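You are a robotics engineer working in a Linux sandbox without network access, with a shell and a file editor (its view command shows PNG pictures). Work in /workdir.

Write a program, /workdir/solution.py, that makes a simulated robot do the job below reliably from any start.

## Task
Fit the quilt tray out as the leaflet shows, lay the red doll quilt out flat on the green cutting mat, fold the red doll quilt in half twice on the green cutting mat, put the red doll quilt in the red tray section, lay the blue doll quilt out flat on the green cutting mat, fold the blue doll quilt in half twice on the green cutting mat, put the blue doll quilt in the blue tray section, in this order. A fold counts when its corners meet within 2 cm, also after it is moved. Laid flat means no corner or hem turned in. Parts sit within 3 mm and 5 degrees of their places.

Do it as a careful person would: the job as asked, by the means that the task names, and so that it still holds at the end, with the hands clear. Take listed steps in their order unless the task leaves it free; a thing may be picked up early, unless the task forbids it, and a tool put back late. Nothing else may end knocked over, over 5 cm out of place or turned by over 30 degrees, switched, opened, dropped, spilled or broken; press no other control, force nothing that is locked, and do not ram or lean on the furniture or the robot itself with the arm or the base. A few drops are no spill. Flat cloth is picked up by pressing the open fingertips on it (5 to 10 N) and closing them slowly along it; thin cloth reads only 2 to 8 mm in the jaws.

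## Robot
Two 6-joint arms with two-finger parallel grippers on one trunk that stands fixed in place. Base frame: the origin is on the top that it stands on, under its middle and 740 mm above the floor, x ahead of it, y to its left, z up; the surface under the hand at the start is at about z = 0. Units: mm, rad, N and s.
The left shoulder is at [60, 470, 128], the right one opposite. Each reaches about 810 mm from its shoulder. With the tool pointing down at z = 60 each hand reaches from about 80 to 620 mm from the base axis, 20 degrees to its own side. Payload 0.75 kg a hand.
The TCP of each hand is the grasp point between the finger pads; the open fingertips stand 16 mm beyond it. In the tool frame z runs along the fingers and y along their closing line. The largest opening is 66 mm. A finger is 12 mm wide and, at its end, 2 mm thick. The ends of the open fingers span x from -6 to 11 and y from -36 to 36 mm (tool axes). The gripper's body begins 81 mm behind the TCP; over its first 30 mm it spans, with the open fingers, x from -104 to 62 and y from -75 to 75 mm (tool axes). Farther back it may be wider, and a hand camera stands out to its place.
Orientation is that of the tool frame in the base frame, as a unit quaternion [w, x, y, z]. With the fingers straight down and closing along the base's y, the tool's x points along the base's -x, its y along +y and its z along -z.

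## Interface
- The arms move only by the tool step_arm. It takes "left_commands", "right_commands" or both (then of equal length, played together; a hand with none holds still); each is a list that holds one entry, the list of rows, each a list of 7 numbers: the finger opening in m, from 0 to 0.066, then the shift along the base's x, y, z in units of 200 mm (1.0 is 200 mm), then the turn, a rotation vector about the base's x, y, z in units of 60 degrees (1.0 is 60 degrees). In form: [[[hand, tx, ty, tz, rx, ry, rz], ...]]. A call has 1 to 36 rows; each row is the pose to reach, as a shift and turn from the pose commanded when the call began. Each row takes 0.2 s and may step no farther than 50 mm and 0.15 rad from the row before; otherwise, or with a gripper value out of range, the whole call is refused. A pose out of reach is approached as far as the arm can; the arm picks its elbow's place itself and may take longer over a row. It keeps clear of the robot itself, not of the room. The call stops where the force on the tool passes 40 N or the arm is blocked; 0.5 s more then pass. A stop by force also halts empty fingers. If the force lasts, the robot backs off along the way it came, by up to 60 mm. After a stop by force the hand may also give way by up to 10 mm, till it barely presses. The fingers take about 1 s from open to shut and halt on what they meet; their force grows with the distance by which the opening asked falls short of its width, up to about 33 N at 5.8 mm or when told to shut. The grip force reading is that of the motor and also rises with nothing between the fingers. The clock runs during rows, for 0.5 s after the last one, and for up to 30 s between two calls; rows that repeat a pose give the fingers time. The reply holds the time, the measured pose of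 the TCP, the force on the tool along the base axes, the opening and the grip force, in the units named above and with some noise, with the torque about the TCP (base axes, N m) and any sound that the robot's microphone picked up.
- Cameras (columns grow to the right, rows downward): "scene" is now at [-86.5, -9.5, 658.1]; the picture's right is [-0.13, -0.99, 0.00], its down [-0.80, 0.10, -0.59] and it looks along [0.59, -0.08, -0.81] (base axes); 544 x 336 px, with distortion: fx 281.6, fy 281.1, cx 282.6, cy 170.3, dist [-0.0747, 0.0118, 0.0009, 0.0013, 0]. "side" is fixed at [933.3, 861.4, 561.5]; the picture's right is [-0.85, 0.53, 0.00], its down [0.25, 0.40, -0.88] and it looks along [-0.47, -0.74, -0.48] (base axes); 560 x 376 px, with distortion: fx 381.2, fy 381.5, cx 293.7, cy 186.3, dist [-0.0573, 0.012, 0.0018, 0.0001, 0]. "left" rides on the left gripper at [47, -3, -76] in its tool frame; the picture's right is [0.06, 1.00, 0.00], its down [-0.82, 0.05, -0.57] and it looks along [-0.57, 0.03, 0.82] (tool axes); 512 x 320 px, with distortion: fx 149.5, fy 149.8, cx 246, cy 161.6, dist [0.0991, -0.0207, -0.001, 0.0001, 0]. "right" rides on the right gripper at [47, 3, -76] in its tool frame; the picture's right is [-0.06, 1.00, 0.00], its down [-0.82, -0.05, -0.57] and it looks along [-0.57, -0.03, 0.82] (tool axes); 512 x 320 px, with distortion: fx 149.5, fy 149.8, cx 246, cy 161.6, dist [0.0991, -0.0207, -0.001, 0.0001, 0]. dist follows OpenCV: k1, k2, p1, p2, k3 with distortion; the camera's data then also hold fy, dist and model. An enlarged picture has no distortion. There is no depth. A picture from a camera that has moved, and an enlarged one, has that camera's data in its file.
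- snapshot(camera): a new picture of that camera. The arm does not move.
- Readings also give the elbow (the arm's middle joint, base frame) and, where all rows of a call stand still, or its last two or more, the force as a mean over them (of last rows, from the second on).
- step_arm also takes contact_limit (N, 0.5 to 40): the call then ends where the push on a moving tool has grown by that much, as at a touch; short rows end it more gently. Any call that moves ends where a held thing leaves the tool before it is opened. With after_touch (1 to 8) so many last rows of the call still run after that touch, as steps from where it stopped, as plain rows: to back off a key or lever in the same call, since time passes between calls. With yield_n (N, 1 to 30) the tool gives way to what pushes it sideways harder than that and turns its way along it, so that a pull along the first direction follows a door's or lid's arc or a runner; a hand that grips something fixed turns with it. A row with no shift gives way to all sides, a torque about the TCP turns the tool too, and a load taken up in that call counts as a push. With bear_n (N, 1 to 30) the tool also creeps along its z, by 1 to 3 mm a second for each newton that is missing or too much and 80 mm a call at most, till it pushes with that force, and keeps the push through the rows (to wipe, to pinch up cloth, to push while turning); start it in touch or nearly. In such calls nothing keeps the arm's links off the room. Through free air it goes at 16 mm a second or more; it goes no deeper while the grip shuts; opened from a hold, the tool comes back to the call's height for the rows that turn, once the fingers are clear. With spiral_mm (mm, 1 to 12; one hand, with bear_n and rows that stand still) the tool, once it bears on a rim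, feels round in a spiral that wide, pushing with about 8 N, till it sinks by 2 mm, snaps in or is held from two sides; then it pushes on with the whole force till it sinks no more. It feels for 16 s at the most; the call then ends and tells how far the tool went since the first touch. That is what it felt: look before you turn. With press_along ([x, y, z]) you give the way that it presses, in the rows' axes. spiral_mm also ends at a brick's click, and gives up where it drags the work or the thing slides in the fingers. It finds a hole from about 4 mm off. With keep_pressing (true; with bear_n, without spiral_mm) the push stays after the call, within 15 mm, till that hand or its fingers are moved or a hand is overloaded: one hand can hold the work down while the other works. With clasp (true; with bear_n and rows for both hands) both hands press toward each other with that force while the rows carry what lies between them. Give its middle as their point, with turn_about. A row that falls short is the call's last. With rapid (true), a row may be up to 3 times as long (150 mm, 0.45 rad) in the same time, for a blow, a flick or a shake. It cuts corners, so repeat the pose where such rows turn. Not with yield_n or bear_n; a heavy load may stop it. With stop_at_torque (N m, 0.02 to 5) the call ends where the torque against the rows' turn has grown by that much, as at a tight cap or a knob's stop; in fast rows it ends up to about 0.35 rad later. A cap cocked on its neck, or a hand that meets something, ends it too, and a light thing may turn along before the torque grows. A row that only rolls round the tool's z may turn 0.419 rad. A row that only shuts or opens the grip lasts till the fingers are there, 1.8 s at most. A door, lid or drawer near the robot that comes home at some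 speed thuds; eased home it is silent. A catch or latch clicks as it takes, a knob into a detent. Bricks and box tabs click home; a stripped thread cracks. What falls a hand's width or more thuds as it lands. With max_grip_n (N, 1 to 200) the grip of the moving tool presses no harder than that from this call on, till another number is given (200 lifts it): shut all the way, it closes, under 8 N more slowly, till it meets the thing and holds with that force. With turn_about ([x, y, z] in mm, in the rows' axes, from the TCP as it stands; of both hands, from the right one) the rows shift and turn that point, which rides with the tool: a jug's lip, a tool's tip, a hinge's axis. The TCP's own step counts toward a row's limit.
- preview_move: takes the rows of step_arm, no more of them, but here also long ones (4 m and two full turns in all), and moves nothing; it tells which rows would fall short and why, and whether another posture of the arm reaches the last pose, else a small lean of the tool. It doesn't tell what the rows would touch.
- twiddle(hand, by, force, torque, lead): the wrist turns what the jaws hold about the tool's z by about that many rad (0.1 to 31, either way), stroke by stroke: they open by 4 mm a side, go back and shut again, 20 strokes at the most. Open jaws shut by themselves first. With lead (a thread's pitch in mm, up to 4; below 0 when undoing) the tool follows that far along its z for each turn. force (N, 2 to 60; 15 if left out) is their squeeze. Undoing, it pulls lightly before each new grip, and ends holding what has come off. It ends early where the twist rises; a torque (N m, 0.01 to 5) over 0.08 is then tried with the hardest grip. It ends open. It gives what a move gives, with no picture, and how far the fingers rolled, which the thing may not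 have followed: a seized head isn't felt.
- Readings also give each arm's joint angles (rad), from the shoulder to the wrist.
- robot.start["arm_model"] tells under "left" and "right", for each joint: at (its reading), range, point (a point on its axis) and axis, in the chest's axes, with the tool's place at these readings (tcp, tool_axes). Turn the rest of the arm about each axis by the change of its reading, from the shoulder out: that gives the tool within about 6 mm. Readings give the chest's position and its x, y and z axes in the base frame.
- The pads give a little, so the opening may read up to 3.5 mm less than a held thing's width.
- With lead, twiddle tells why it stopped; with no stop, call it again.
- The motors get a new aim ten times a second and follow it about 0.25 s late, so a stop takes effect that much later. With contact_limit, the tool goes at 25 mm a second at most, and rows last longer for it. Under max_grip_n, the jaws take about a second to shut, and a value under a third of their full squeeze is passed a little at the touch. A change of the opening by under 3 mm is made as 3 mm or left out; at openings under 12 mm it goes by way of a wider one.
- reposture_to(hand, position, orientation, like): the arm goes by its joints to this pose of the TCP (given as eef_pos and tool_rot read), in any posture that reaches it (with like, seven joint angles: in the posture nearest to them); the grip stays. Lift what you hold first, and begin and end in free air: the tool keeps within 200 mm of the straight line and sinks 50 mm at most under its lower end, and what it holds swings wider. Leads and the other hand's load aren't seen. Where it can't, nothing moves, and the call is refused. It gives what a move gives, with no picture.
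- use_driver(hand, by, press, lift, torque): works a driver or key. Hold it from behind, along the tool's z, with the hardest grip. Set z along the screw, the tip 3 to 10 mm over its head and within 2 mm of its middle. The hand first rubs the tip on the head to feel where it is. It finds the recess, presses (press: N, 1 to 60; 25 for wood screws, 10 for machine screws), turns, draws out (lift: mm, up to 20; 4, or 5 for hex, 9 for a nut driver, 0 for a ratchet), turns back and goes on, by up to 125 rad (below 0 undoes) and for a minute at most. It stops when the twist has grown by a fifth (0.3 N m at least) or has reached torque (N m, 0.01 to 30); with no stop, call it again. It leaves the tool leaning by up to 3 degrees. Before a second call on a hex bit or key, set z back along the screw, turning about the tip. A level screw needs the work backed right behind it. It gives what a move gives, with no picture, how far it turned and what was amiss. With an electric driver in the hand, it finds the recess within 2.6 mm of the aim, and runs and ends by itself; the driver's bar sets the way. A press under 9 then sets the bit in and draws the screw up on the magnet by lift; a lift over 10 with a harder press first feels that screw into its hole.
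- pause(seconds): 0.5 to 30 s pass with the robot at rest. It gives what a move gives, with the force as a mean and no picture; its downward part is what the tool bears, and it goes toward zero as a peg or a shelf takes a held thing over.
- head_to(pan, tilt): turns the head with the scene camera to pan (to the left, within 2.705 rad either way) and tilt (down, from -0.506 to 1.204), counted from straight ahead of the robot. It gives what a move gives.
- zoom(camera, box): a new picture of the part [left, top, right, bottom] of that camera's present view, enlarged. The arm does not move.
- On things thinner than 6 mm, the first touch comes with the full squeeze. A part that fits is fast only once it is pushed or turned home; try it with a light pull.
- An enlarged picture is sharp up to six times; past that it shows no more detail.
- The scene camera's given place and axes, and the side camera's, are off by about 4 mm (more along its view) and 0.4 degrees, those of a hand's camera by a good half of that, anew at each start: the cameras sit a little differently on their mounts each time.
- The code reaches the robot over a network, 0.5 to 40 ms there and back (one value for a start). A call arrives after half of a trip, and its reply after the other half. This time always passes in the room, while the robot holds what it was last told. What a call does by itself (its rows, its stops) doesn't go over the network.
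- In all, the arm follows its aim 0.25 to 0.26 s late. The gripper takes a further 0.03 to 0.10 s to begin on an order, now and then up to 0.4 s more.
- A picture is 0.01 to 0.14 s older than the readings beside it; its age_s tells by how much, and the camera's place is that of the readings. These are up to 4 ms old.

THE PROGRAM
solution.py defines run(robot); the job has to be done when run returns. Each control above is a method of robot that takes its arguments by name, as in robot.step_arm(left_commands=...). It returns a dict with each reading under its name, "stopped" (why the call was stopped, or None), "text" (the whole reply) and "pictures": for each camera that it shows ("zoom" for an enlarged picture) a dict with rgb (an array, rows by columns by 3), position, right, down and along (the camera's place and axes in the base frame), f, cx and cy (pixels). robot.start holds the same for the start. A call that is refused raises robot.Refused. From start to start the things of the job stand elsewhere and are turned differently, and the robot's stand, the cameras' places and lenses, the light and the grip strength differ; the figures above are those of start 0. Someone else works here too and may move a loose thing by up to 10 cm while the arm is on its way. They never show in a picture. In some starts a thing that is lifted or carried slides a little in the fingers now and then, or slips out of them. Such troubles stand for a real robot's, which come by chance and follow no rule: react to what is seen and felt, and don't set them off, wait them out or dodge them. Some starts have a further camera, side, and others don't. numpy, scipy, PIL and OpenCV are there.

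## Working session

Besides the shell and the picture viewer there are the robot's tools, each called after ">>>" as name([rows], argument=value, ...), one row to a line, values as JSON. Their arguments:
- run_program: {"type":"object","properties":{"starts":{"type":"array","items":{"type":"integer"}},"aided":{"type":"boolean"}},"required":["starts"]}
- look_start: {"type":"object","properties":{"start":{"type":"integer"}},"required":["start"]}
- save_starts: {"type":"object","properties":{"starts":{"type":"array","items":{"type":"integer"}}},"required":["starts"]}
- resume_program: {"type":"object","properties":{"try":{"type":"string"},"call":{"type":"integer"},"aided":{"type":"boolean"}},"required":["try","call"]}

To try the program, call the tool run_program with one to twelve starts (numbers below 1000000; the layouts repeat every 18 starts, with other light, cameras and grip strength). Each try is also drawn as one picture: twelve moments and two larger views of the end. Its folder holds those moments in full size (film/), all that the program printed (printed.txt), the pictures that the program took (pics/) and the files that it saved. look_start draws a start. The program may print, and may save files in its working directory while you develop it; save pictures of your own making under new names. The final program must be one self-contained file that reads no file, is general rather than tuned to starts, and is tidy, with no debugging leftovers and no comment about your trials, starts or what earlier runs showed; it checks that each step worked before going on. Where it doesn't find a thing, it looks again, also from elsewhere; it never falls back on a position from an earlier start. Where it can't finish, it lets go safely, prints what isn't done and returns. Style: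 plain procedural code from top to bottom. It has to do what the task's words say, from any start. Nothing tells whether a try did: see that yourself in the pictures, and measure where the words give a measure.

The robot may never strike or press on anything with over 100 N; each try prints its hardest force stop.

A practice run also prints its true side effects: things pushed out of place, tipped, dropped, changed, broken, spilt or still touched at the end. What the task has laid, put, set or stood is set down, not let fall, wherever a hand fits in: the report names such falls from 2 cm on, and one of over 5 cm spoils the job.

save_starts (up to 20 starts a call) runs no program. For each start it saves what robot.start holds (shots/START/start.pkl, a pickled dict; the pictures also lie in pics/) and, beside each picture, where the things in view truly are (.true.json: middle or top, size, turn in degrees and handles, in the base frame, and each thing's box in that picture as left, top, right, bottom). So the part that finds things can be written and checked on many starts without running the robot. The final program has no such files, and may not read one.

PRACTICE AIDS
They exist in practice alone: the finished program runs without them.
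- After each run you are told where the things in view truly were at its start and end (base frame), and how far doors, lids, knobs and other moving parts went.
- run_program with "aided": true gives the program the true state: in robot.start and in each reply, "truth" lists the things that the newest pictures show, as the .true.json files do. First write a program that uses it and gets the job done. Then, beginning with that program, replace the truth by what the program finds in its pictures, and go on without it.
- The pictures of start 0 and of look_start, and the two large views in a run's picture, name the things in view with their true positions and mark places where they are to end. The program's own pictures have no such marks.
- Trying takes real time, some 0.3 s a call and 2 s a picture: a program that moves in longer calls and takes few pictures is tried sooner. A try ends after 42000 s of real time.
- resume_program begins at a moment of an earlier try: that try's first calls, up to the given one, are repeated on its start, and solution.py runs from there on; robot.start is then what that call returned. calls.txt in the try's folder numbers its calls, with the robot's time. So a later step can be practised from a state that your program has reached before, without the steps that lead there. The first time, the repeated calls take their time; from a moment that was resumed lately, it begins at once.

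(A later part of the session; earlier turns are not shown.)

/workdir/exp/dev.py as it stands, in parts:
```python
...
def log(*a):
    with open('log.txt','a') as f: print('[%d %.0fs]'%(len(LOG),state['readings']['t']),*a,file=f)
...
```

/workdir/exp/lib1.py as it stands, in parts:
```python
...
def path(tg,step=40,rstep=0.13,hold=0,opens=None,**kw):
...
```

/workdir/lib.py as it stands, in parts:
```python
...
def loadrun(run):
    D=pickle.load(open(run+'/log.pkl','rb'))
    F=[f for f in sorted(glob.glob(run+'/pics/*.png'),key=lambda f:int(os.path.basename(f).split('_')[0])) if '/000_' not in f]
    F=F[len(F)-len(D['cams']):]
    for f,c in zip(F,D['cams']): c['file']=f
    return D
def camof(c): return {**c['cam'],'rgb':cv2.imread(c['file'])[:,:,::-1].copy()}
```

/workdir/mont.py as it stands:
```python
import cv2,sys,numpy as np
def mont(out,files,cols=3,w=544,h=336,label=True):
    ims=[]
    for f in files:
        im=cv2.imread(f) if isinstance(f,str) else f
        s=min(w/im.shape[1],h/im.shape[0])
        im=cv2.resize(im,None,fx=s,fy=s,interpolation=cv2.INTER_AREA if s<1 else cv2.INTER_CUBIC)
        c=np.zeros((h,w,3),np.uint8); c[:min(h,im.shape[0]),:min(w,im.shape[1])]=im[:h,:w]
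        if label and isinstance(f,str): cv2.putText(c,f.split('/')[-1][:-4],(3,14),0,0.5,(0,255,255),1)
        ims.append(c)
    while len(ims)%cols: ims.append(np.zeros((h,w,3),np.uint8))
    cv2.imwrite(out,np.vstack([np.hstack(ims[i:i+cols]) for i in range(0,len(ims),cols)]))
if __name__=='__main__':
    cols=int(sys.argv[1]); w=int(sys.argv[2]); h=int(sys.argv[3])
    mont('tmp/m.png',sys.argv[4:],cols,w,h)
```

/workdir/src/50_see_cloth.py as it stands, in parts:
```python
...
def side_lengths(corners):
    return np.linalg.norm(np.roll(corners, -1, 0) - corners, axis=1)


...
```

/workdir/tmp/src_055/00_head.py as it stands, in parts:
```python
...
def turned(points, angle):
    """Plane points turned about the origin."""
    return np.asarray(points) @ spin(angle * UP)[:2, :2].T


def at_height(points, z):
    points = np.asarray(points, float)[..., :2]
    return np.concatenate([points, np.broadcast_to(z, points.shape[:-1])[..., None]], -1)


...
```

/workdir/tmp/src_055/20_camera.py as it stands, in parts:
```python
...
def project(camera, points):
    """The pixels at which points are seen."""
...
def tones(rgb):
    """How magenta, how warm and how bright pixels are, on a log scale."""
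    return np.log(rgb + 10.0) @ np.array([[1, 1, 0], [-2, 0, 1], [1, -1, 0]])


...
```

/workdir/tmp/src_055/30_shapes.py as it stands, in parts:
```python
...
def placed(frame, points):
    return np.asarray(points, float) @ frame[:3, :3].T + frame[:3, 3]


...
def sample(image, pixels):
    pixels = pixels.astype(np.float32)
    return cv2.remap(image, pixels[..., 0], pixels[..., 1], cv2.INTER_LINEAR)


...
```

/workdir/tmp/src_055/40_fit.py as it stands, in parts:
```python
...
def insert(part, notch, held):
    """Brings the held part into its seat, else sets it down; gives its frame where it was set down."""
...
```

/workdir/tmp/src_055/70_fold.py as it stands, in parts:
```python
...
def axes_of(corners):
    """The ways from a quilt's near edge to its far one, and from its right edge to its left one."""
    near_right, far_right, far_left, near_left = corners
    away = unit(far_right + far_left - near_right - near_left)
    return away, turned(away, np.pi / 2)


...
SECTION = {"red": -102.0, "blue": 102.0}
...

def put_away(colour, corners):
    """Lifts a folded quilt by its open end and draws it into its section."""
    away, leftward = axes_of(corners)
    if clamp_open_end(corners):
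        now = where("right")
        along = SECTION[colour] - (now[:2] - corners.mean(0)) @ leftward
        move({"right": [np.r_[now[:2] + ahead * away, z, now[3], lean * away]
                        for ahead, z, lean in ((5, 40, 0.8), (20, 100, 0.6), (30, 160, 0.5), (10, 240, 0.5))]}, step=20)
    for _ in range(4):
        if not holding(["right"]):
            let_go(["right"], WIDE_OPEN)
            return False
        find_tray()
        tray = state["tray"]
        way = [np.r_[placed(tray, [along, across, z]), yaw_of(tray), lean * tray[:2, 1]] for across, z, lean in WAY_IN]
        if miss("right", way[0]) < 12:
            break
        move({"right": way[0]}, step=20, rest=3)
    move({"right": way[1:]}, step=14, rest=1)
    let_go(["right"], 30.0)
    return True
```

```bash
cd /workdir; ls runs | tail -40; nproc; free -g
```

```text
046_start2
047_start2
048_start2
049_start33
049_start34
049_start35
049_start36
049_start37
049_start38
049_start39
049_start40
049_start41
049_start42
049_start43
049_start44
050_start2
051_start33
052_start33
052_start43
053_start33
053_start34
053_start40
053_start41
053_start43
053_start44
053_start45
053_start46
054_start2
055_start33
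055_start34
055_start35
055_start36
055_start37
055_start38
055_start39
055_start40
055_start41
055_start42
055_start43
055_start44
2
               total        used        free      shared  buff/cache   available
Mem:               3           0           3           0           0           3
Swap:              0           0           0
```

```bash
cd /workdir; cat lib.py; cat > tmp/t3.py <<'E'
import sys; sys.path.insert(0,'/workdir')
from lib import *
tiles=[]
for run in sorted(glob.glob('runs/049*')):
    D=loadrun(run)
    for k,c in enumerate(D['cams']):
        if 'tray' in c and 'put_away' in c['tag']:
            cam=camof(c); col=c['tag'].split()[0]; T=c['tray']
            g=np.stack(np.meshgrid(np.arange(-140,140,1.2)+SECTION[col],np.arange(-140,140,1.2),indexing='ij'),-1)[::-1,::-1]
            px=project(cam,placed(T,at_height(g,50.))).astype(np.float32)
            im=cv2.remap(np.ascontiguousarray(cam['rgb']),px[...,0],px[...,1],cv2.INTER_LINEAR)
            C=c['C']; s=max(np.linalg.norm(a[:2]-b[:2]) for a in C for b in C) if C is not None else -1
            cv2.putText(im,'%s%s %d s%d'%(run[-2:],col[0],k,s),(3,14),0,0.5,(255,255,0),1); tiles.append(im)
while len(tiles)%6: tiles.append(tiles[0]*0)
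cv2.imwrite('tmp/m.png',np.vstack([np.hstack(tiles[i:i+6]) for i in range(0,len(tiles),6)])[...,::-1])
E
python3 tmp/t3.py
```

```text
# offline access to the sources
import glob,pickle,json,os,sys
for _f in sorted(glob.glob('/workdir/src/[0-8]*.py')): exec(compile(open(_f).read(),_f,'exec'))
np.set_printoptions(precision=2,suppress=True,linewidth=200)
from mont import mont
def loadpic(f):
    c=json.load(open(f[:-4]+'.json')); c={k:(np.array(v) if isinstance(v,list) else v) for k,v in c.items()}
    c['rgb']=cv2.imread(f)[:,:,::-1].copy(); return c
def loadrun(run):
    D=pickle.load(open(run+'/log.pkl','rb'))
    F=[f for f in sorted(glob.glob(run+'/pics/*.png'),key=lambda f:int(os.path.basename(f).split('_')[0])) if '/000_' not in f]
    F=F[len(F)-len(D['cams']):]
    for f,c in zip(F,D['cams']): c['file']=f
    return D
def camof(c): return {**c['cam'],'rgb':cv2.imread(c['file'])[:,:,::-1].copy()}
```

View /workdir/tmp/m.png

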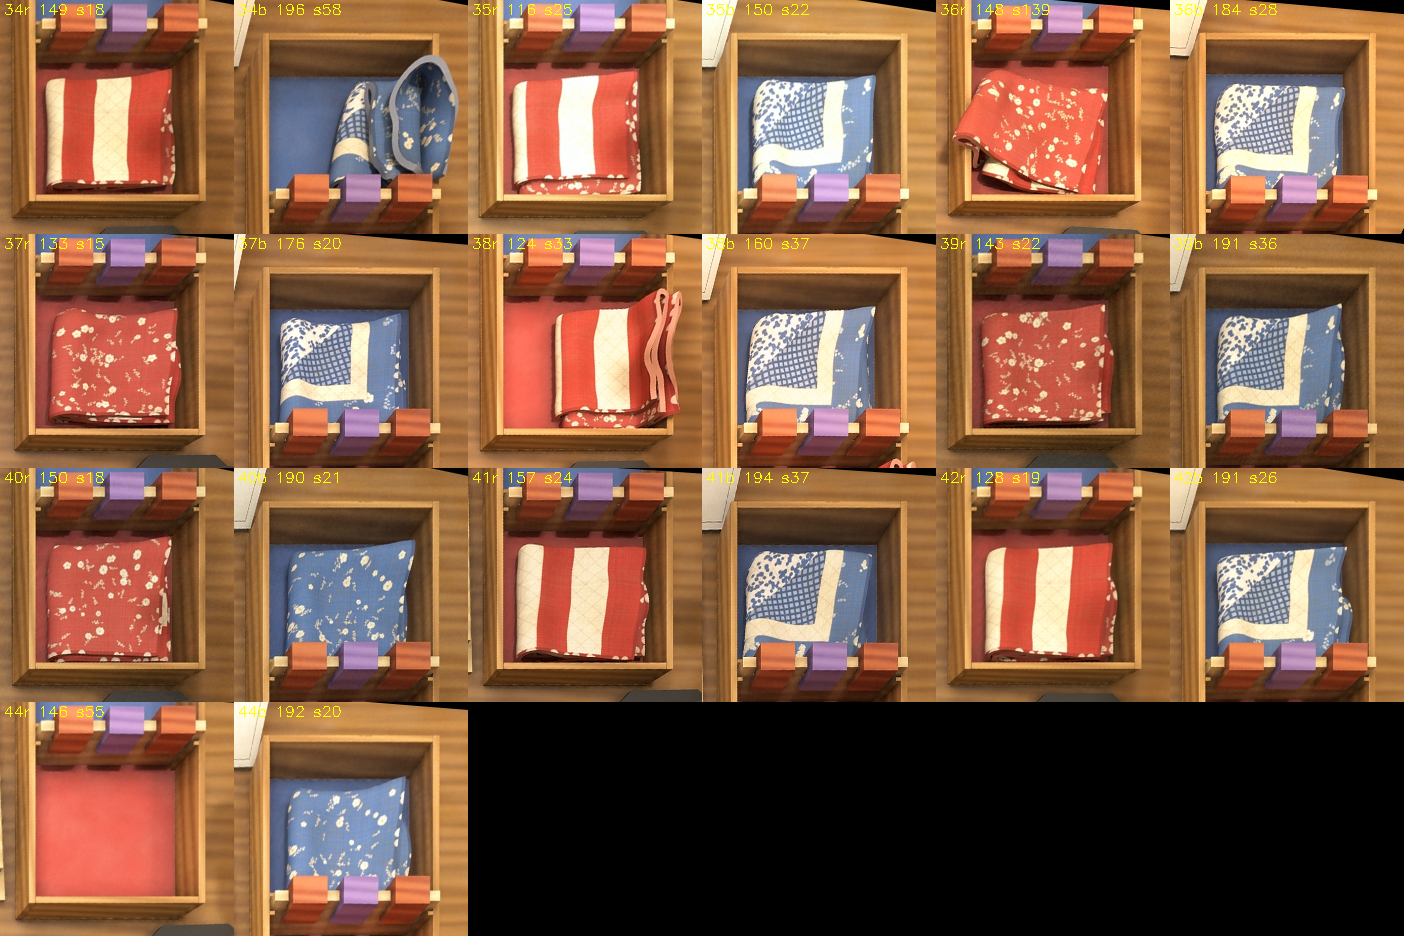

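```bash
cd /workdir; cat an9.py; python3 an9.py 2 runs/055* | cut -c1-230 | head -60
```

```text
from summ import *
# drape fold 1 + fold 2 breakdown. corner order 0 near R,1 far R,2 far L,3 near L; T = near ones
def rows(runs):
  for run in runs:
    try: D,A=attempts(run)
    except FileNotFoundError: print(run,'no log'); continue
    used=D['state'].get('used',[])
    for i,a in enumerate(A):
        nxt=A[i+1]['k'] if i+1<len(A) else 1e9; a['P']={u[1]:u[2] for u in used if a['k']<u[0]<=nxt}; a['id']='%s%s:%d'%(run.split('start')[-1],a['colour'][0],a['k']); yield a
if __name__=='__main__':
  out=[]
  for a in rows(sys.argv[2:]):
    S=a['st']; P=a['P']
    if sys.argv[1]=='1' and 'f1' in P:
        p=P['f1']; s='%s b%d %d/%d %s %s w%d'%(p['release'],p['bite'],p['left'],p['right'],a['id'],a['lays'],np.linalg.norm(a['flat'][0]-a['flat'][3]))
        if 'f1mid' in S and S['f1mid']['lower'] and 'fold_by_hem' in S:
            M=S['f1mid']['C']; lw=unit((M[2]-M[1])[:2]); aw=-perp(lw); L=lambda d:I([d[:2]@aw,d[:2]@lw]); F=S['fold_by_hem']['C']; lo=S['f1mid']['lower']; E=S['f1end']
            s+=' g%.1f/%.1f hem%d'%(E['gap']['left'],E['gap']['right'],(M[1,0]+M[2,0])/2-S['f1mid']['mat'][0])
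            for h,t,b in (('left',3,2),('right',0,1)): s+=' | %s see(%s) dB(%s) T-tip(%s) T-B(%s)'%(h[0],L(lo[h]-M[b,:2]),L(F[b]-M[b]),L(F[t]-E['tools'][h][0]),L(F[t]-F[b]))
            if 'turn_strip' in S: C=S['turn_strip']['C']; lw=unit((C[2]-C[1])[:2]); aw=-perp(lw); s+=' | sw (%s) (%s)'%(L(C[3]-C[2]),L(C[0]-C[1]))
        else: s+=' FAIL '+str({k:v['gap'] for k,v in S.items() if k.startswith('f1')})
        out.append(s)
    if sys.argv[1]=='2' and 'f2' in P:
        p=P['f2']; s='%s b%d t%.2f %s'%(p['release'],p['bite'],p['tilt'],a['id']); C0=S['turn_strip']['C']; aw=unit((C0[2]-C0[1])[:2]); lw=perp(aw); L=lambda d:I([d[:2]@aw,d[:2]@lw])
        s+=' l%d T-B r(%s) l(%s)'%(np.linalg.norm(C0[2]-C0[1]),L(C0[0]-C0[1]),L(C0[3]-C0[2]))
        if 'f2shut' in S: t0=S['f2shut']['tools']['left'][0]; s+=' g%.1f tip-L4(%s)'%(S['f2shut']['gap']['left'],L(t0-C0[2]))
        if 'f2end' in S and 'fold_by_end' in S:
            M=S['f2mid']['C']; E=S['f2end']; t1=E['tools']['left'][0]; F=S['fold_by_end']['C']
            s+=' see(%s) | g%.1f held L4(%s) L3(%s) | dL1(%s) L4-tip(%s) L3-tip(%s) | L2(%s) L3(%s) L4(%s)%s'%(L(S['f2mid']['lower']['left']-M[1,:2]),E['gap']['left'],L(E['C'][2]-t1),L(E['C'][3]-t1),L(F[1]-M[1]),L(F[2]-t1),L(F[3]-t1),L(F[0]-F[1]),L(F[3]-F[1]),L(F[2]-F[1]),'' if S['fold_by_end'].get('accepted') else '!REJ')
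        else: s+=' FAIL'
        out.append(s)
  print('\n'.join(sorted(out)))
draw b32 t0.35 33r:94 l274 T-B r(-4,-14) l(-11,-4) g8.2 tip-L4(-31,-59) see(-1,1) | g7.2 held L4(21,52) L3(-20,54) | dL1(0,0) L4-tip(-28,59) L3-tip(-29,54) | L2(-5,-15) L3(2,-6) L4(3,-1)
draw b32 t0.35 35r:94 l295 T-B r(-2,-6) l(-17,-3) g4.5 tip-L4(-32,-60) see(-2,0) | g4.3 held L4(0,48) L3(-23,44) | dL1(-1,1) L4-tip(-20,51) L3-tip(-32,51) | L2(-2,-6) L3(-1,-13) L4(11,-13)
draw b32 t0.35 36r:27 l293 T-B r(-3,-8) l(-8,-10) g7.7 tip-L4(-34,-58) see(-1,1) | g6.8 held L4(24,47) L3(-11,48) | dL1(0,0) L4-tip(-28,59) L3-tip(-40,49) | L2(-3,-8) L3(-10,-10) L4(1,0)
draw b32 t0.35 37r:26 l295 T-B r(6,-4) l(-14,-5) g6.8 tip-L4(-36,-58) see(1,2) | g6.5 held L4(25,44) L3(-17,51) | dL1(1,1) L4-tip(-28,56) L3-tip(-37,49) | L2(5,-4) L3(-5,-9) L4(5,-2)
draw b32 t0.35 38r:94 l273 T-B r(-1,-17) l(-19,-8) g7.4 tip-L4(-31,-60) see(-1,0) | g6.6 held L4(23,50) L3(-22,46) | dL1(-1,1) L4-tip(-28,58) L3-tip(-33,48) | L2(-1,-15) L3(-1,-12) L4(4,-1)
draw b32 t0.35 39r:99 l273 T-B r(-5,-5) l(-15,-2) g6.8 tip-L4(-32,-59) see(-1,1) | g6.2 held L4(17,53) L3(-33,50) | dL1(0,0) L4-tip(-31,54) L3-tip(-35,55) | L2(-5,-5) L3(-4,-3) L4(0,-5)
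draw b32 t0.35 40r:56 l297 T-B r(4,-3) l(-22,5) g4.5 tip-L4(-33,-57) see(0,1) | g4.1 held L4(-18,47) L3(-20,55) | dL1(-1,0) L4-tip(-20,55) L3-tip(-20,60) | L2(2,-3) L3(14,1) L4(14,-4)
draw b32 t0.35 42r:85 l273 T-B r(0,-14) l(-14,-9) g7.0 tip-L4(-30,-57) see(-1,2) | g6.8 held L4(18,50) L3(-22,45) | dL1(0,0) L4-tip(-28,55) L3-tip(-37,45) | L2(-1,-13) L3(-6,-13) L4(4,-3)
draw b32 t0.35 44r:29 l293 T-B r(-3,-15) l(-13,-6) g7.4 tip-L4(-32,-57) see(0,1) | g6.7 held L4(28,41) L3(-21,48) | dL1(0,0) L4-tip(-34,54) L3-tip(-37,50) | L2(-4,-12) L3(-6,-10) L4(-3,-6)
draw b40 t0.35 33r:63 l272 T-B r(2,-12) l(-5,-6) g8.7 tip-L4(-35,-60) see(1,-1) | g6.7 held L4(21,55) L3(-36,52) | dL1(0,0) L4-tip(-31,60) L3-tip(-40,58) | L2(2,-13) L3(4,-4) L4(13,-2)
draw b40 t0.35 34r:66 l293 T-B r(-3,-11) l(-18,-8) g8.5 tip-L4(-34,-57) see(-2,2) | g6.5 held L4(28,43) L3(-24,43) | dL1(-3,-1) L4-tip(-27,57) L3-tip(-27,45) | L2(-3,-11) L3(16,-10) L4(16,1)
draw b40 t0.35 35r:62 l267 T-B r(-1,-8) l(-13,-2) g6.5 tip-L4(-40,-59) see(-3,0) | g5.9 held L4(22,47) L3(-27,50) | dL1(-1,0) L4-tip(-34,55) L3-tip(-43,50) | L2(-2,-6) L3(-2,-11) L4(8,-7)
draw b40 t0.35 36r:90 l296 T-B r(2,-2) l(-14,-6) g8.4 tip-L4(-39,-56) see(1,0) | g7.0 held L4(23,45) L3(-20,46) | dL1(0,0) L4-tip(-36,53) L3-tip(-42,45) | L2(2,-1) L3(1,-14) L4(7,-6)
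draw b40 t0.35 37r:90 l274 T-B r(0,-9) l(-12,1) g7.6 tip-L4(-36,-57) see(0,0) | g7.2 held L4(19,41) L3(4,52) | dL1(-7,-5) L4-tip(-44,54) L3-tip(-57,47) | L2(0,-9) L3(-9,-7) L4(4,-1)
draw b40 t0.35 38r:60 l296 T-B r(1,-7) l(-10,-7) g8.2 tip-L4(-35,-61) see(0,1) | g6.6 held L4(23,47) L3(-27,52) | dL1(0,0) L4-tip(-32,57) L3-tip(-39,53) | L2(0,-7) L3(2,-10) L4(9,-5)
draw b40 t0.35 39r:58 l271 T-B r(-5,-5) l(-13,1) g8.0 tip-L4(-28,-60) see(-3,1) | g6.0 held L4(27,42) L3(-37,50) | dL1(0,0) L4-tip(-35,56) L3-tip(-44,55) | L2(-6,-5) L3(-5,-5) L4(4,-4)
draw b40 t0.35 40r:29 l295 T-B r(3,-12) l(-12,-3) g9.4 tip-L4(-31,-60) see(3,2) | g6.8 held L4(22,49) L3(-18,48) | dL1(0,0) L4-tip(-29,56) L3-tip(-40,51) | L2(2,-10) L3(3,-9) L4(14,-3)
draw b40 t0.35 41r:29 l276 T-B r(1,-15) l(-13,-5) g6.6 tip-L4(-39,-58) see(0,2) | g5.5 held L4(23,46) L3(-19,51) | dL1(0,0) L4-tip(-37,55) L3-tip(-37,53) | L2(0,-13) L3(5,-7) L4(5,-5)
draw b40 t0.35 42r:57 l276 T-B r(-3,2) l(-10,4) g7.9 tip-L4(-40,-35) see(-1,30) | g7.3 held L4(19,22) L3(-11,28) | dL1(-1,0) L4-tip(-6,-10) L3-tip(-39,38) | L2(-3,1) L3(3,6) L4(36,-42)
draw b40 t0.35 43r:74 l297 T-B r(-1,-12) l(-9,-8) g7.4 tip-L4(-35,-58) see(-1,2) | g6.1 held L4(24,46) L3(-14,48) | dL1(0,0) L4-tip(-33,57) L3-tip(-39,49) | L2(-3,-10) L3(2,-9) L4(8,-1)
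draw b40 t0.35 44r:101 l271 T-B r(-4,-13) l(-12,3) g7.7 tip-L4(-41,-58) see(-3,-1) | g7.7 held L4(25,47) L3(-1,58) | dL1(-1,0) L4-tip(-46,57) L3-tip(-55,56) | L2(-5,-13) L3(-14,-4) L4(-5,-3)
drop b40 t0.70 33r:28 l293 T-B r(-2,-19) l(-10,-2) g8.4 tip-L4(-41,-46) see(0,-1) | g7.4 held L4(10,42) L3(-1,39) | dL1(0,4) L4-tip(-29,45) L3-tip(-39,40) | L2(-2,-13) L3(3,-11) L4(13,-6)
drop b40 t0.70 34r:33 l296 T-B r(1,-3) l(-10,-7) g8.3 tip-L4(-38,-42) see(0,3) | g7.4 held L4(16,34) L3(-25,35) | dL1(0,0) L4-tip(-27,50) L3-tip(-32,39) | L2(1,-4) L3(10,-7) L4(14,4)
drop b40 t0.70 35r:28 l297 T-B r(-1,1) l(-6,3) g8.1 tip-L4(-33,-46) see(0,1) | g6.3 held L4(7,40) L3(-28,43) | dL1(-1,1) L4-tip(-31,48) L3-tip(-42,47) | L2(-1,1) L3(2,-2) L4(14,-1)
drop b40 t0.70 36r:54 l290 T-B r(-5,-5) l(-13,0) g8.2 tip-L4(-35,-47) see(-3,1) | g6.1 held L4(2,41) L3(-29,40) | dL1(-1,1) L4-tip(-33,50) L3-tip(-44,46) | L2(-6,-4) L3(-4,0) L4(6,4)
drop b40 t0.70 37r:65 l290 T-B r(2,-16) l(-16,-4) g7.6 tip-L4(-38,-48) see(1,1) | g6.5 held L4(11,39) L3(-25,39) | dL1(0,0) L4-tip(-30,51) L3-tip(-32,44) | L2(1,-16) L3(12,-4) L4(14,3)
drop b40 t0.70 38r:26 l295 T-B r(-1,-2) l(-10,7) g7.0 tip-L4(-35,-47) see(0,0) | g6.2 held L4(16,36) L3(-29,49) | dL1(0,0) L4-tip(-26,52) L3-tip(-33,55) | L2(-3,-2) L3(9,5) L4(16,1)
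drop b40 t0.70 39r:29 l272 T-B r(-6,-21) l(-14,-1) g7.6 tip-L4(-35,-46) see(-3,2) | g6.2 held L4(16,35) L3(-25,43) | dL1(0,0) L4-tip(-28,47) L3-tip(-29,45) | L2(-7,-19) L3(11,-2) L4(13,1)
drop b40 t0.70 40r:103 l272 T-B r(-3,-6) l(-15,-1) g8.3 tip-L4(-34,-47) see(-2,0) | g6.1 held L4(5,39) L3(-17,42) | dL1(-1,-1) L4-tip(-27,49) L3-tip(-35,44) | L2(-5,-5) L3(5,-8) L4(14,-3)
drop b40 t0.70 42r:29 l271 T-B r(-1,-10) l(-11,-3) g7.0 tip-L4(-40,-51) see(-1,-1) | g6.6 held L4(10,42) L3(-11,37) | dL1(-1,-1) L4-tip(-33,44) L3-tip(-46,38) | L2(-1,-9) L3(-4,-13) L4(10,-7)
drop b40 t0.70 43r:33 l295 T-B r(-3,-15) l(-9,-4) g7.7 tip-L4(-38,-46) see(-2,3) | g6.2 held L4(12,33) L3(-34,36) | dL1(1,1) L4-tip(-33,46) L3-tip(-39,43) | L2(-5,-14) L3(0,-4) L4(6,-1)
drop b40 t0.70 44r:64 l293 T-B r(4,-10) l(-12,-4) g8.5 tip-L4(-39,-43) see(0,2) | g6.6 held L4(10,33) L3(-27,33) | dL1(0,0) L4-tip(-33,43) L3-tip(-37,37) | L2(0,-10) L3(5,-10) L4(9,-4)
```

```bash
cd /workdir; python3 an9.py 1 runs/055* | cut -c1-250 | head -50
```

```text
draw b26 12/3 34r:33 CCHHHH w295 g2.4/2.5 hem-147 | l see(-1,2) dB(1,1) T-tip(-15,23) T-B(9,-12) | r see(-3,-2) dB(0,0) T-tip(-19,-15) T-B(5,2) | sw (7,-10) (3,1)
draw b26 12/3 35r:94 HCHHH w294 g2.5/2.6 hem-163 | l see(-2,-1) dB(-1,-2) T-tip(-24,21) T-B(2,-17) | r see(-1,-1) dB(-3,-1) T-tip(-19,-21) T-B(8,-1) | sw (3,-17) (6,-2)
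draw b26 12/3 37r:65 HCCCHHH w297 g2.5/3.2 hem-144 | l see(-2,2) dB(-1,-2) T-tip(-23,18) T-B(4,-18) | r see(2,-1) dB(0,0) T-tip(-8,-24) T-B(19,1) | sw (4,-16) (16,2)
draw b26 12/3 38r:94 HCHHHH w275 g2.3/2.3 hem-154 | l see(0,2) dB(0,0) T-tip(-13,15) T-B(13,-19) | r see(-1,-1) dB(-5,0) T-tip(-13,-20) T-B(18,-2) | sw (8,-19) (17,-1)
draw b26 12/3 42r:85 CHH w274 g2.2/2.2 hem-173 | l see(-4,3) dB(0,0) T-tip(-14,21) T-B(8,-14) | r see(-3,-2) dB(-1,0) T-tip(-8,-22) T-B(16,0) | sw (9,-14) (14,0)
draw b26 12/3 44r:64 HCCHHH w292 g2.4/2.2 hem-160 | l see(-3,4) dB(0,0) T-tip(-20,20) T-B(3,-12) | r see(-3,-2) dB(2,0) T-tip(-11,-16) T-B(11,5) | sw (4,-12) (10,4)
draw b26 7/7 33r:63 HCHHHH w272 g3.2/5.3 hem-159 | l see(-2,0) dB(-1,1) T-tip(-20,23) T-B(4,-8) | r see(1,-1) dB(-1,0) T-tip(-3,-16) T-B(25,2) | sw (6,-5) (12,2)
draw b26 7/7 36r:27 CHH w297 g3.4/3.5 hem-161 | l see(-1,1) dB(2,0) T-tip(-12,23) T-B(11,-10) | r see(-1,-1) dB(0,0) T-tip(-19,-19) T-B(8,-3) | sw (10,-8) (8,-3)
draw b26 7/7 39r:58 HHHH w274 g3.6/5.4 hem-162 | l see(-4,2) dB(0,-2) T-tip(-23,14) T-B(0,-14) | r see(-1,-2) dB(-4,0) T-tip(-22,-22) T-B(7,-6) | sw (-1,-13) (5,-5)
draw b26 7/7 43r:74 HCCHHHHH w297 g2.3/3.0 hem-160 | l see(-1,2) dB(4,-3) T-tip(-11,15) T-B(9,-9) | r see(-2,-1) dB(-6,-3) T-tip(-17,-16) T-B(12,-1) | sw (8,-9) (12,-1)
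draw b40 12/3 37r:26 CHH w294 g6.1/5.0 hem-152 | l see(-3,1) dB(1,0) T-tip(-33,18) T-B(4,-16) | r see(-1,-1) dB(0,-1) T-tip(-36,-15) T-B(4,6) | sw (5,-14) (4,6)
draw b40 12/3 44r:29 CHHH w297 g5.1/6.4 hem-163 | l see(-4,0) dB(-2,-3) T-tip(-34,19) T-B(5,-14) | r see(0,-2) dB(0,0) T-tip(-23,-24) T-B(17,-4) | sw (6,-13) (15,-3)
draw b40 7/7 33r:28 CHHH w297 g6.3/4.0 hem-147 | l see(-4,4) dB(0,0) T-tip(-36,17) T-B(0,-12) | r see(0,0) dB(0,0) T-tip(-8,-18) T-B(31,1) | sw (2,-10) (19,-2)
draw b40 7/7 35r:62 HHHHHH w273 g3.7/4.4 hem-147 | l see(-2,2) dB(2,1) T-tip(-35,18) T-B(2,-14) | r see(0,-1) dB(-5,0) T-tip(-34,-14) T-B(10,-2) | sw (2,-13) (8,-1)
draw b40 7/7 38r:60 HCHHHH w294 g4.7/4.3 hem-151 | l see(1,2) dB(1,0) T-tip(-32,19) T-B(8,-11) | r see(-2,-1) dB(1,-2) T-tip(-27,-19) T-B(11,-1) | sw (7,-10) (7,1)
draw b40 7/7 39r:29 CCHH w275 g4.0/4.0 hem-166 | l see(-4,2) dB(3,1) T-tip(-33,16) T-B(0,-14) | r see(-2,-2) dB(-4,1) T-tip(-6,-19) T-B(35,-4) | sw (1,-14) (21,-6)
draw b40 7/7 40r:103 HHCCHHHHHHH w271 g3.8/5.6 hem-148 | l see(-4,2) dB(2,1) T-tip(-30,19) T-B(2,-15) | r see(-17,-16) dB(-4,0) T-tip(-38,-15) T-B(-11,-16) | sw (1,-15) (6,-3)
draw b40 7/7 42r:57 HHH w275 g2.4/2.5 hem-124 | l see(-33,4) dB(-11,3) T-tip(-22,16) T-B(-4,-13) | r see(-29,-5) dB(-5,1) T-tip(-17,-19) T-B(-1,-5) | sw (-4,-10) (-2,-3)
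draw b40 7/7 43r:33 CCHHHH w296 g3.7/4.4 hem-155 | l see(-5,3) dB(-1,2) T-tip(-34,18) T-B(2,-9) | r see(-4,-3) dB(-4,-1) T-tip(-15,-21) T-B(26,-3) | sw (4,-9) (15,-3)
drop b40 12/3 36r:90 CCHCHH w296 g4.0/4.8 hem-154 | l see(-17,11) dB(0,0) T-tip(-27,19) T-B(-7,-7) | r see(-1,-1) dB(-1,0) T-tip(-31,-21) T-B(4,1) | sw (6,-14) (2,2)
drop b40 12/3 40r:56 HHH w293 g4.5/4.1 hem-155 | l see(-4,2) dB(0,0) T-tip(-37,11) T-B(-5,-23) | r see(1,-2) dB(0,0) T-tip(-29,-18) T-B(7,1) | sw (-5,-22) (3,4)
drop b40 7/7 35r:28 CHHH w297 g2.5/3.8 hem-153 | l see(0,2) dB(1,0) T-tip(-39,23) T-B(-4,-6) | r see(0,-1) dB(-2,-1) T-tip(-37,-16) T-B(0,0) | sw (-3,-6) (-1,-1)
drop b40 7/7 38r:26 CHH w296 g6.2/5.1 hem-149 | l see(-4,4) dB(1,0) T-tip(-38,18) T-B(-8,-11) | r see(-3,-2) dB(-2,0) T-tip(-34,-17) T-B(2,-2) | sw (-7,-10) (2,-1)
drop b40 7/7 42r:29 CCHH w275 g3.8/3.8 hem-155 | l see(-2,3) dB(0,0) T-tip(-33,19) T-B(2,-13) | r see(2,-2) dB(0,-1) T-tip(-26,-19) T-B(11,-1) | sw (3,-11) (10,-1)
iron b40 12/3 33r:94 HCHH w274 g3.2/6.3 hem-156 | l see(-2,1) dB(-3,3) T-tip(-33,28) T-B(6,-13) | r see(0,0) dB(-3,1) T-tip(-28,-23) T-B(14,-5) | sw (4,-11) (14,-4)
iron b40 12/3 34r:66 HHHHHH w295 g6.2/6.2 hem-154 | l see(-2,3) dB(5,-1) T-tip(-22,13) T-B(8,-19) | r see(-2,-4) dB(-10,0) T-tip(-34,-22) T-B(13,-4) | sw (8,-18) (11,-3)
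iron b40 12/3 39r:99 HHCCCCHHH w271 g6.4/6.4 hem-140 | l see(-2,3) dB(-3,-1) T-tip(-39,15) T-B(1,-16) | r see(-2,-2) dB(-7,2) T-tip(-37,-24) T-B(6,-6) | sw (2,-15) (5,-5)
iron b40 12/3 40r:29 CHHH w298 g6.1/6.1 hem-143 | l see(-3,2) dB(-4,0) T-tip(-37,21) T-B(2,-13) | r see(0,-1) dB(-8,2) T-tip(-26,-17) T-B(18,2) | sw (3,-12) (12,3)
iron b40 12/3 41r:29 CCHH w276 g5.5/3.5 hem-166 | l see(-1,3) dB(-3,3) T-tip(-37,23) T-B(4,-14) | r see(0,-3) dB(0,3) T-tip(-7,-17) T-B(31,0) | sw (5,-13) (15,1)
iron b40 7/7 36r:54 HHH w297 g9.0/6.2 hem-141 | l see(-1,2) dB(-3,-1) T-tip(-39,12) T-B(1,-15) | r see(-2,0) dB(-6,3) T-tip(-26,-20) T-B(16,-8) | sw (0,-13) (5,-5)
iron b40 7/7 37r:90 HH w273 g3.6/3.6 hem-173 | l see(-5,2) dB(6,2) T-tip(-28,18) T-B(-1,-13) | r see(0,-1) dB(3,1) T-tip(-19,-17) T-B(15,1) | sw (-1,-12) (9,0)
iron b40 7/7 44r:101 HCCHHHH w272 g6.6/5.1 hem-151 | l see(-3,3) dB(-4,-1) T-tip(-44,11) T-B(-6,-14) | r see(1,-1) dB(1,1) T-tip(-24,-22) T-B(13,-5) | sw (-3,-12) (13,-4)
```

```bash
cd /workdir; cat > tmp/t4.py <<'E'
import sys; sys.path.insert(0,'/workdir')
from lib import *
def pattern_at(camera, origin, axes, z, half):
    steps = np.arange(-half, half)
    places = origin + np.stack(np.meshgrid(steps, steps, indexing="ij"), -1) @ axes
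    light = np.log(camera["rgb"][..., 1] + 20.0).astype(np.float32)
    fine = cv2.GaussianBlur(light, (0, 0), 0.8) - cv2.GaussianBlur(light, (0, 0), 3.0)
    return sample(np.tanh(fine / 0.12), project(camera, at_height(places, z)))
def find_pattern(camera, pattern, origin, axes, z, reach):
    best=(0,origin,0)
    for turn in np.arange(-0.3, 0.31, 0.025):
        match = cv2.matchTemplate(pattern_at(camera, origin, turned(axes, turn), z, len(pattern)//2+reach), pattern, cv2.TM_CCOEFF_NORMED)
        if match.max() > best[0]:
            best = (match.max(), origin + (np.array(np.unravel_index(match.argmax(), match.shape)) - reach) @ turned(axes, turn),turn)
    return best
for run in sorted(glob.glob('runs/049*')):
    D=loadrun(run)
    for k,c in enumerate(D['cams']):
        if c.get('corners') is not None: last=c
        if 'tray' in c and 'put_away' in c['tag']:
            cam=camof(c); col=c['tag'].split()[0]; T=c['tray']; F=last['corners']; aw,lw=axes_of(F)
            pat=pattern_at(camof(last),F.mean(0),np.array([aw,lw]),26,45)
            mid=placed(T,[SECTION[col],0,0])[:2]; ax=np.array([T[:2,1],-T[:2,0]])
            q,p,t=find_pattern(cam,pat,mid,ax,32,45)
            s=SECTION[col]/abs(SECTION[col])
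            u=np.linspace(30,199,60)*s; v=np.linspace(-102,102,70)
            rimp=np.vstack([np.c_[u,0*u+102],np.c_[u,0*u-102],np.c_[0*v+199*s,v]])
            tone=tones(sample(cv2.GaussianBlur(cam['rgb'].astype(np.float32),(0,0),0.8),project(cam,placed(T,at_height(rimp,50.)))[None])[0])-cam['mat colour']
            magenta,warm,bright=tone.T
            red = (magenta > 0.65) & (warm > 0.55); blue = (magenta > 0.3) & (warm < -0.05) & (bright > -1.3); cream = (magenta > 0.15) & (warm - 0.6 * bright < 0.3) & (bright > -0.5)
            print(run[-2:],col,'q %.2f'%q,((p-mid)@T[:2,:2]).round(),'turn %.2f'%t,'rim',red.sum(),blue.sum(),cream.sum(),np.median(tone,0), side_lengths(F).round())
E
python3 tmp/t4.py
```

```text
34 red q 0.83 [-4. -5.] turn 0.03 rim 0 0 0 [0.27 0.84 0.16] [147. 134. 161. 129.]
34 blue q 0.19 [  0. -43.] turn 0.03 rim 0 40 34 [0.26 0.85 0.15] [146. 127. 163. 141.]
35 red q 0.83 [-13.  -7.] turn 0.05 rim 0 0 0 [0.22 0.74 0.14] [152. 139. 154. 146.]
35 blue q 0.48 [-10.  -6.] turn 0.03 rim 0 0 0 [0.21 0.73 0.16] [141. 146. 151. 145.]
36 red q 0.39 [-0. -7.] turn -0.15 rim 14 0 0 [0.22 0.76 0.15] [157. 127. 164. 142.]
36 blue q 0.70 [-15.  -7.] turn 0.03 rim 0 0 0 [0.2  0.79 0.16] [146. 144. 148. 140.]
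37 red q 0.54 [ -8. -10.] turn 0.03 rim 0 0 0 [0.25 0.84 0.06] [145. 131. 161. 135.]
37 blue q 0.73 [-11.  -1.] turn 0.00 rim 0 0 0 [0.24 0.88 0.05] [146. 132. 161. 130.]
38 red q 0.51 [-5. -0.] turn 0.03 rim 29 0 0 [0.24 0.75 0.13] [148. 138. 152. 141.]
38 blue q 0.73 [-8. -8.] turn 0.00 rim 0 0 0 [0.22 0.79 0.17] [137. 140. 161. 155.]
39 red q 0.66 [-6. -5.] turn 0.05 rim 0 0 0 [0.26 0.85 0.07] [146. 137. 161. 140.]
39 blue q 0.66 [-11.  -5.] turn 0.03 rim 0 0 0 [0.25 0.88 0.11] [144. 140. 145. 143.]
40 red q 0.74 [-4. -8.] turn 0.03 rim 0 0 0 [0.25 0.85 0.07] [139. 140. 150. 142.]
40 blue q 0.54 [ -6. -14.] turn 0.00 rim 0 0 0 [0.24 0.87 0.1 ] [140. 141. 155. 142.]
41 red q 0.62 [-25.  -7.] turn -0.05 rim 0 0 0 [0.28 0.82 0.18] [151. 138. 161. 128.]
41 blue q 0.59 [-12.  -3.] turn 0.03 rim 0 0 0 [0.26 0.88 0.15] [143. 144. 168. 142.]
42 red q 0.90 [  2. -10.] turn -0.02 rim 0 0 0 [0.25 0.85 0.11] [146. 135. 155. 138.]
42 blue q 0.68 [-10.  -7.] turn 0.03 rim 0 0 0 [0.24 0.87 0.15] [146. 141. 164. 131.]
44 red q 0.14 [32. 18.] turn 0.30 rim 0 0 0 [0.24 0.75 0.14] [136. 143. 148. 143.]
44 blue q 0.41 [-13.  -8.] turn 0.00 rim 0 0 0 [0.22 0.8  0.14] [137. 136. 155. 142.]
```

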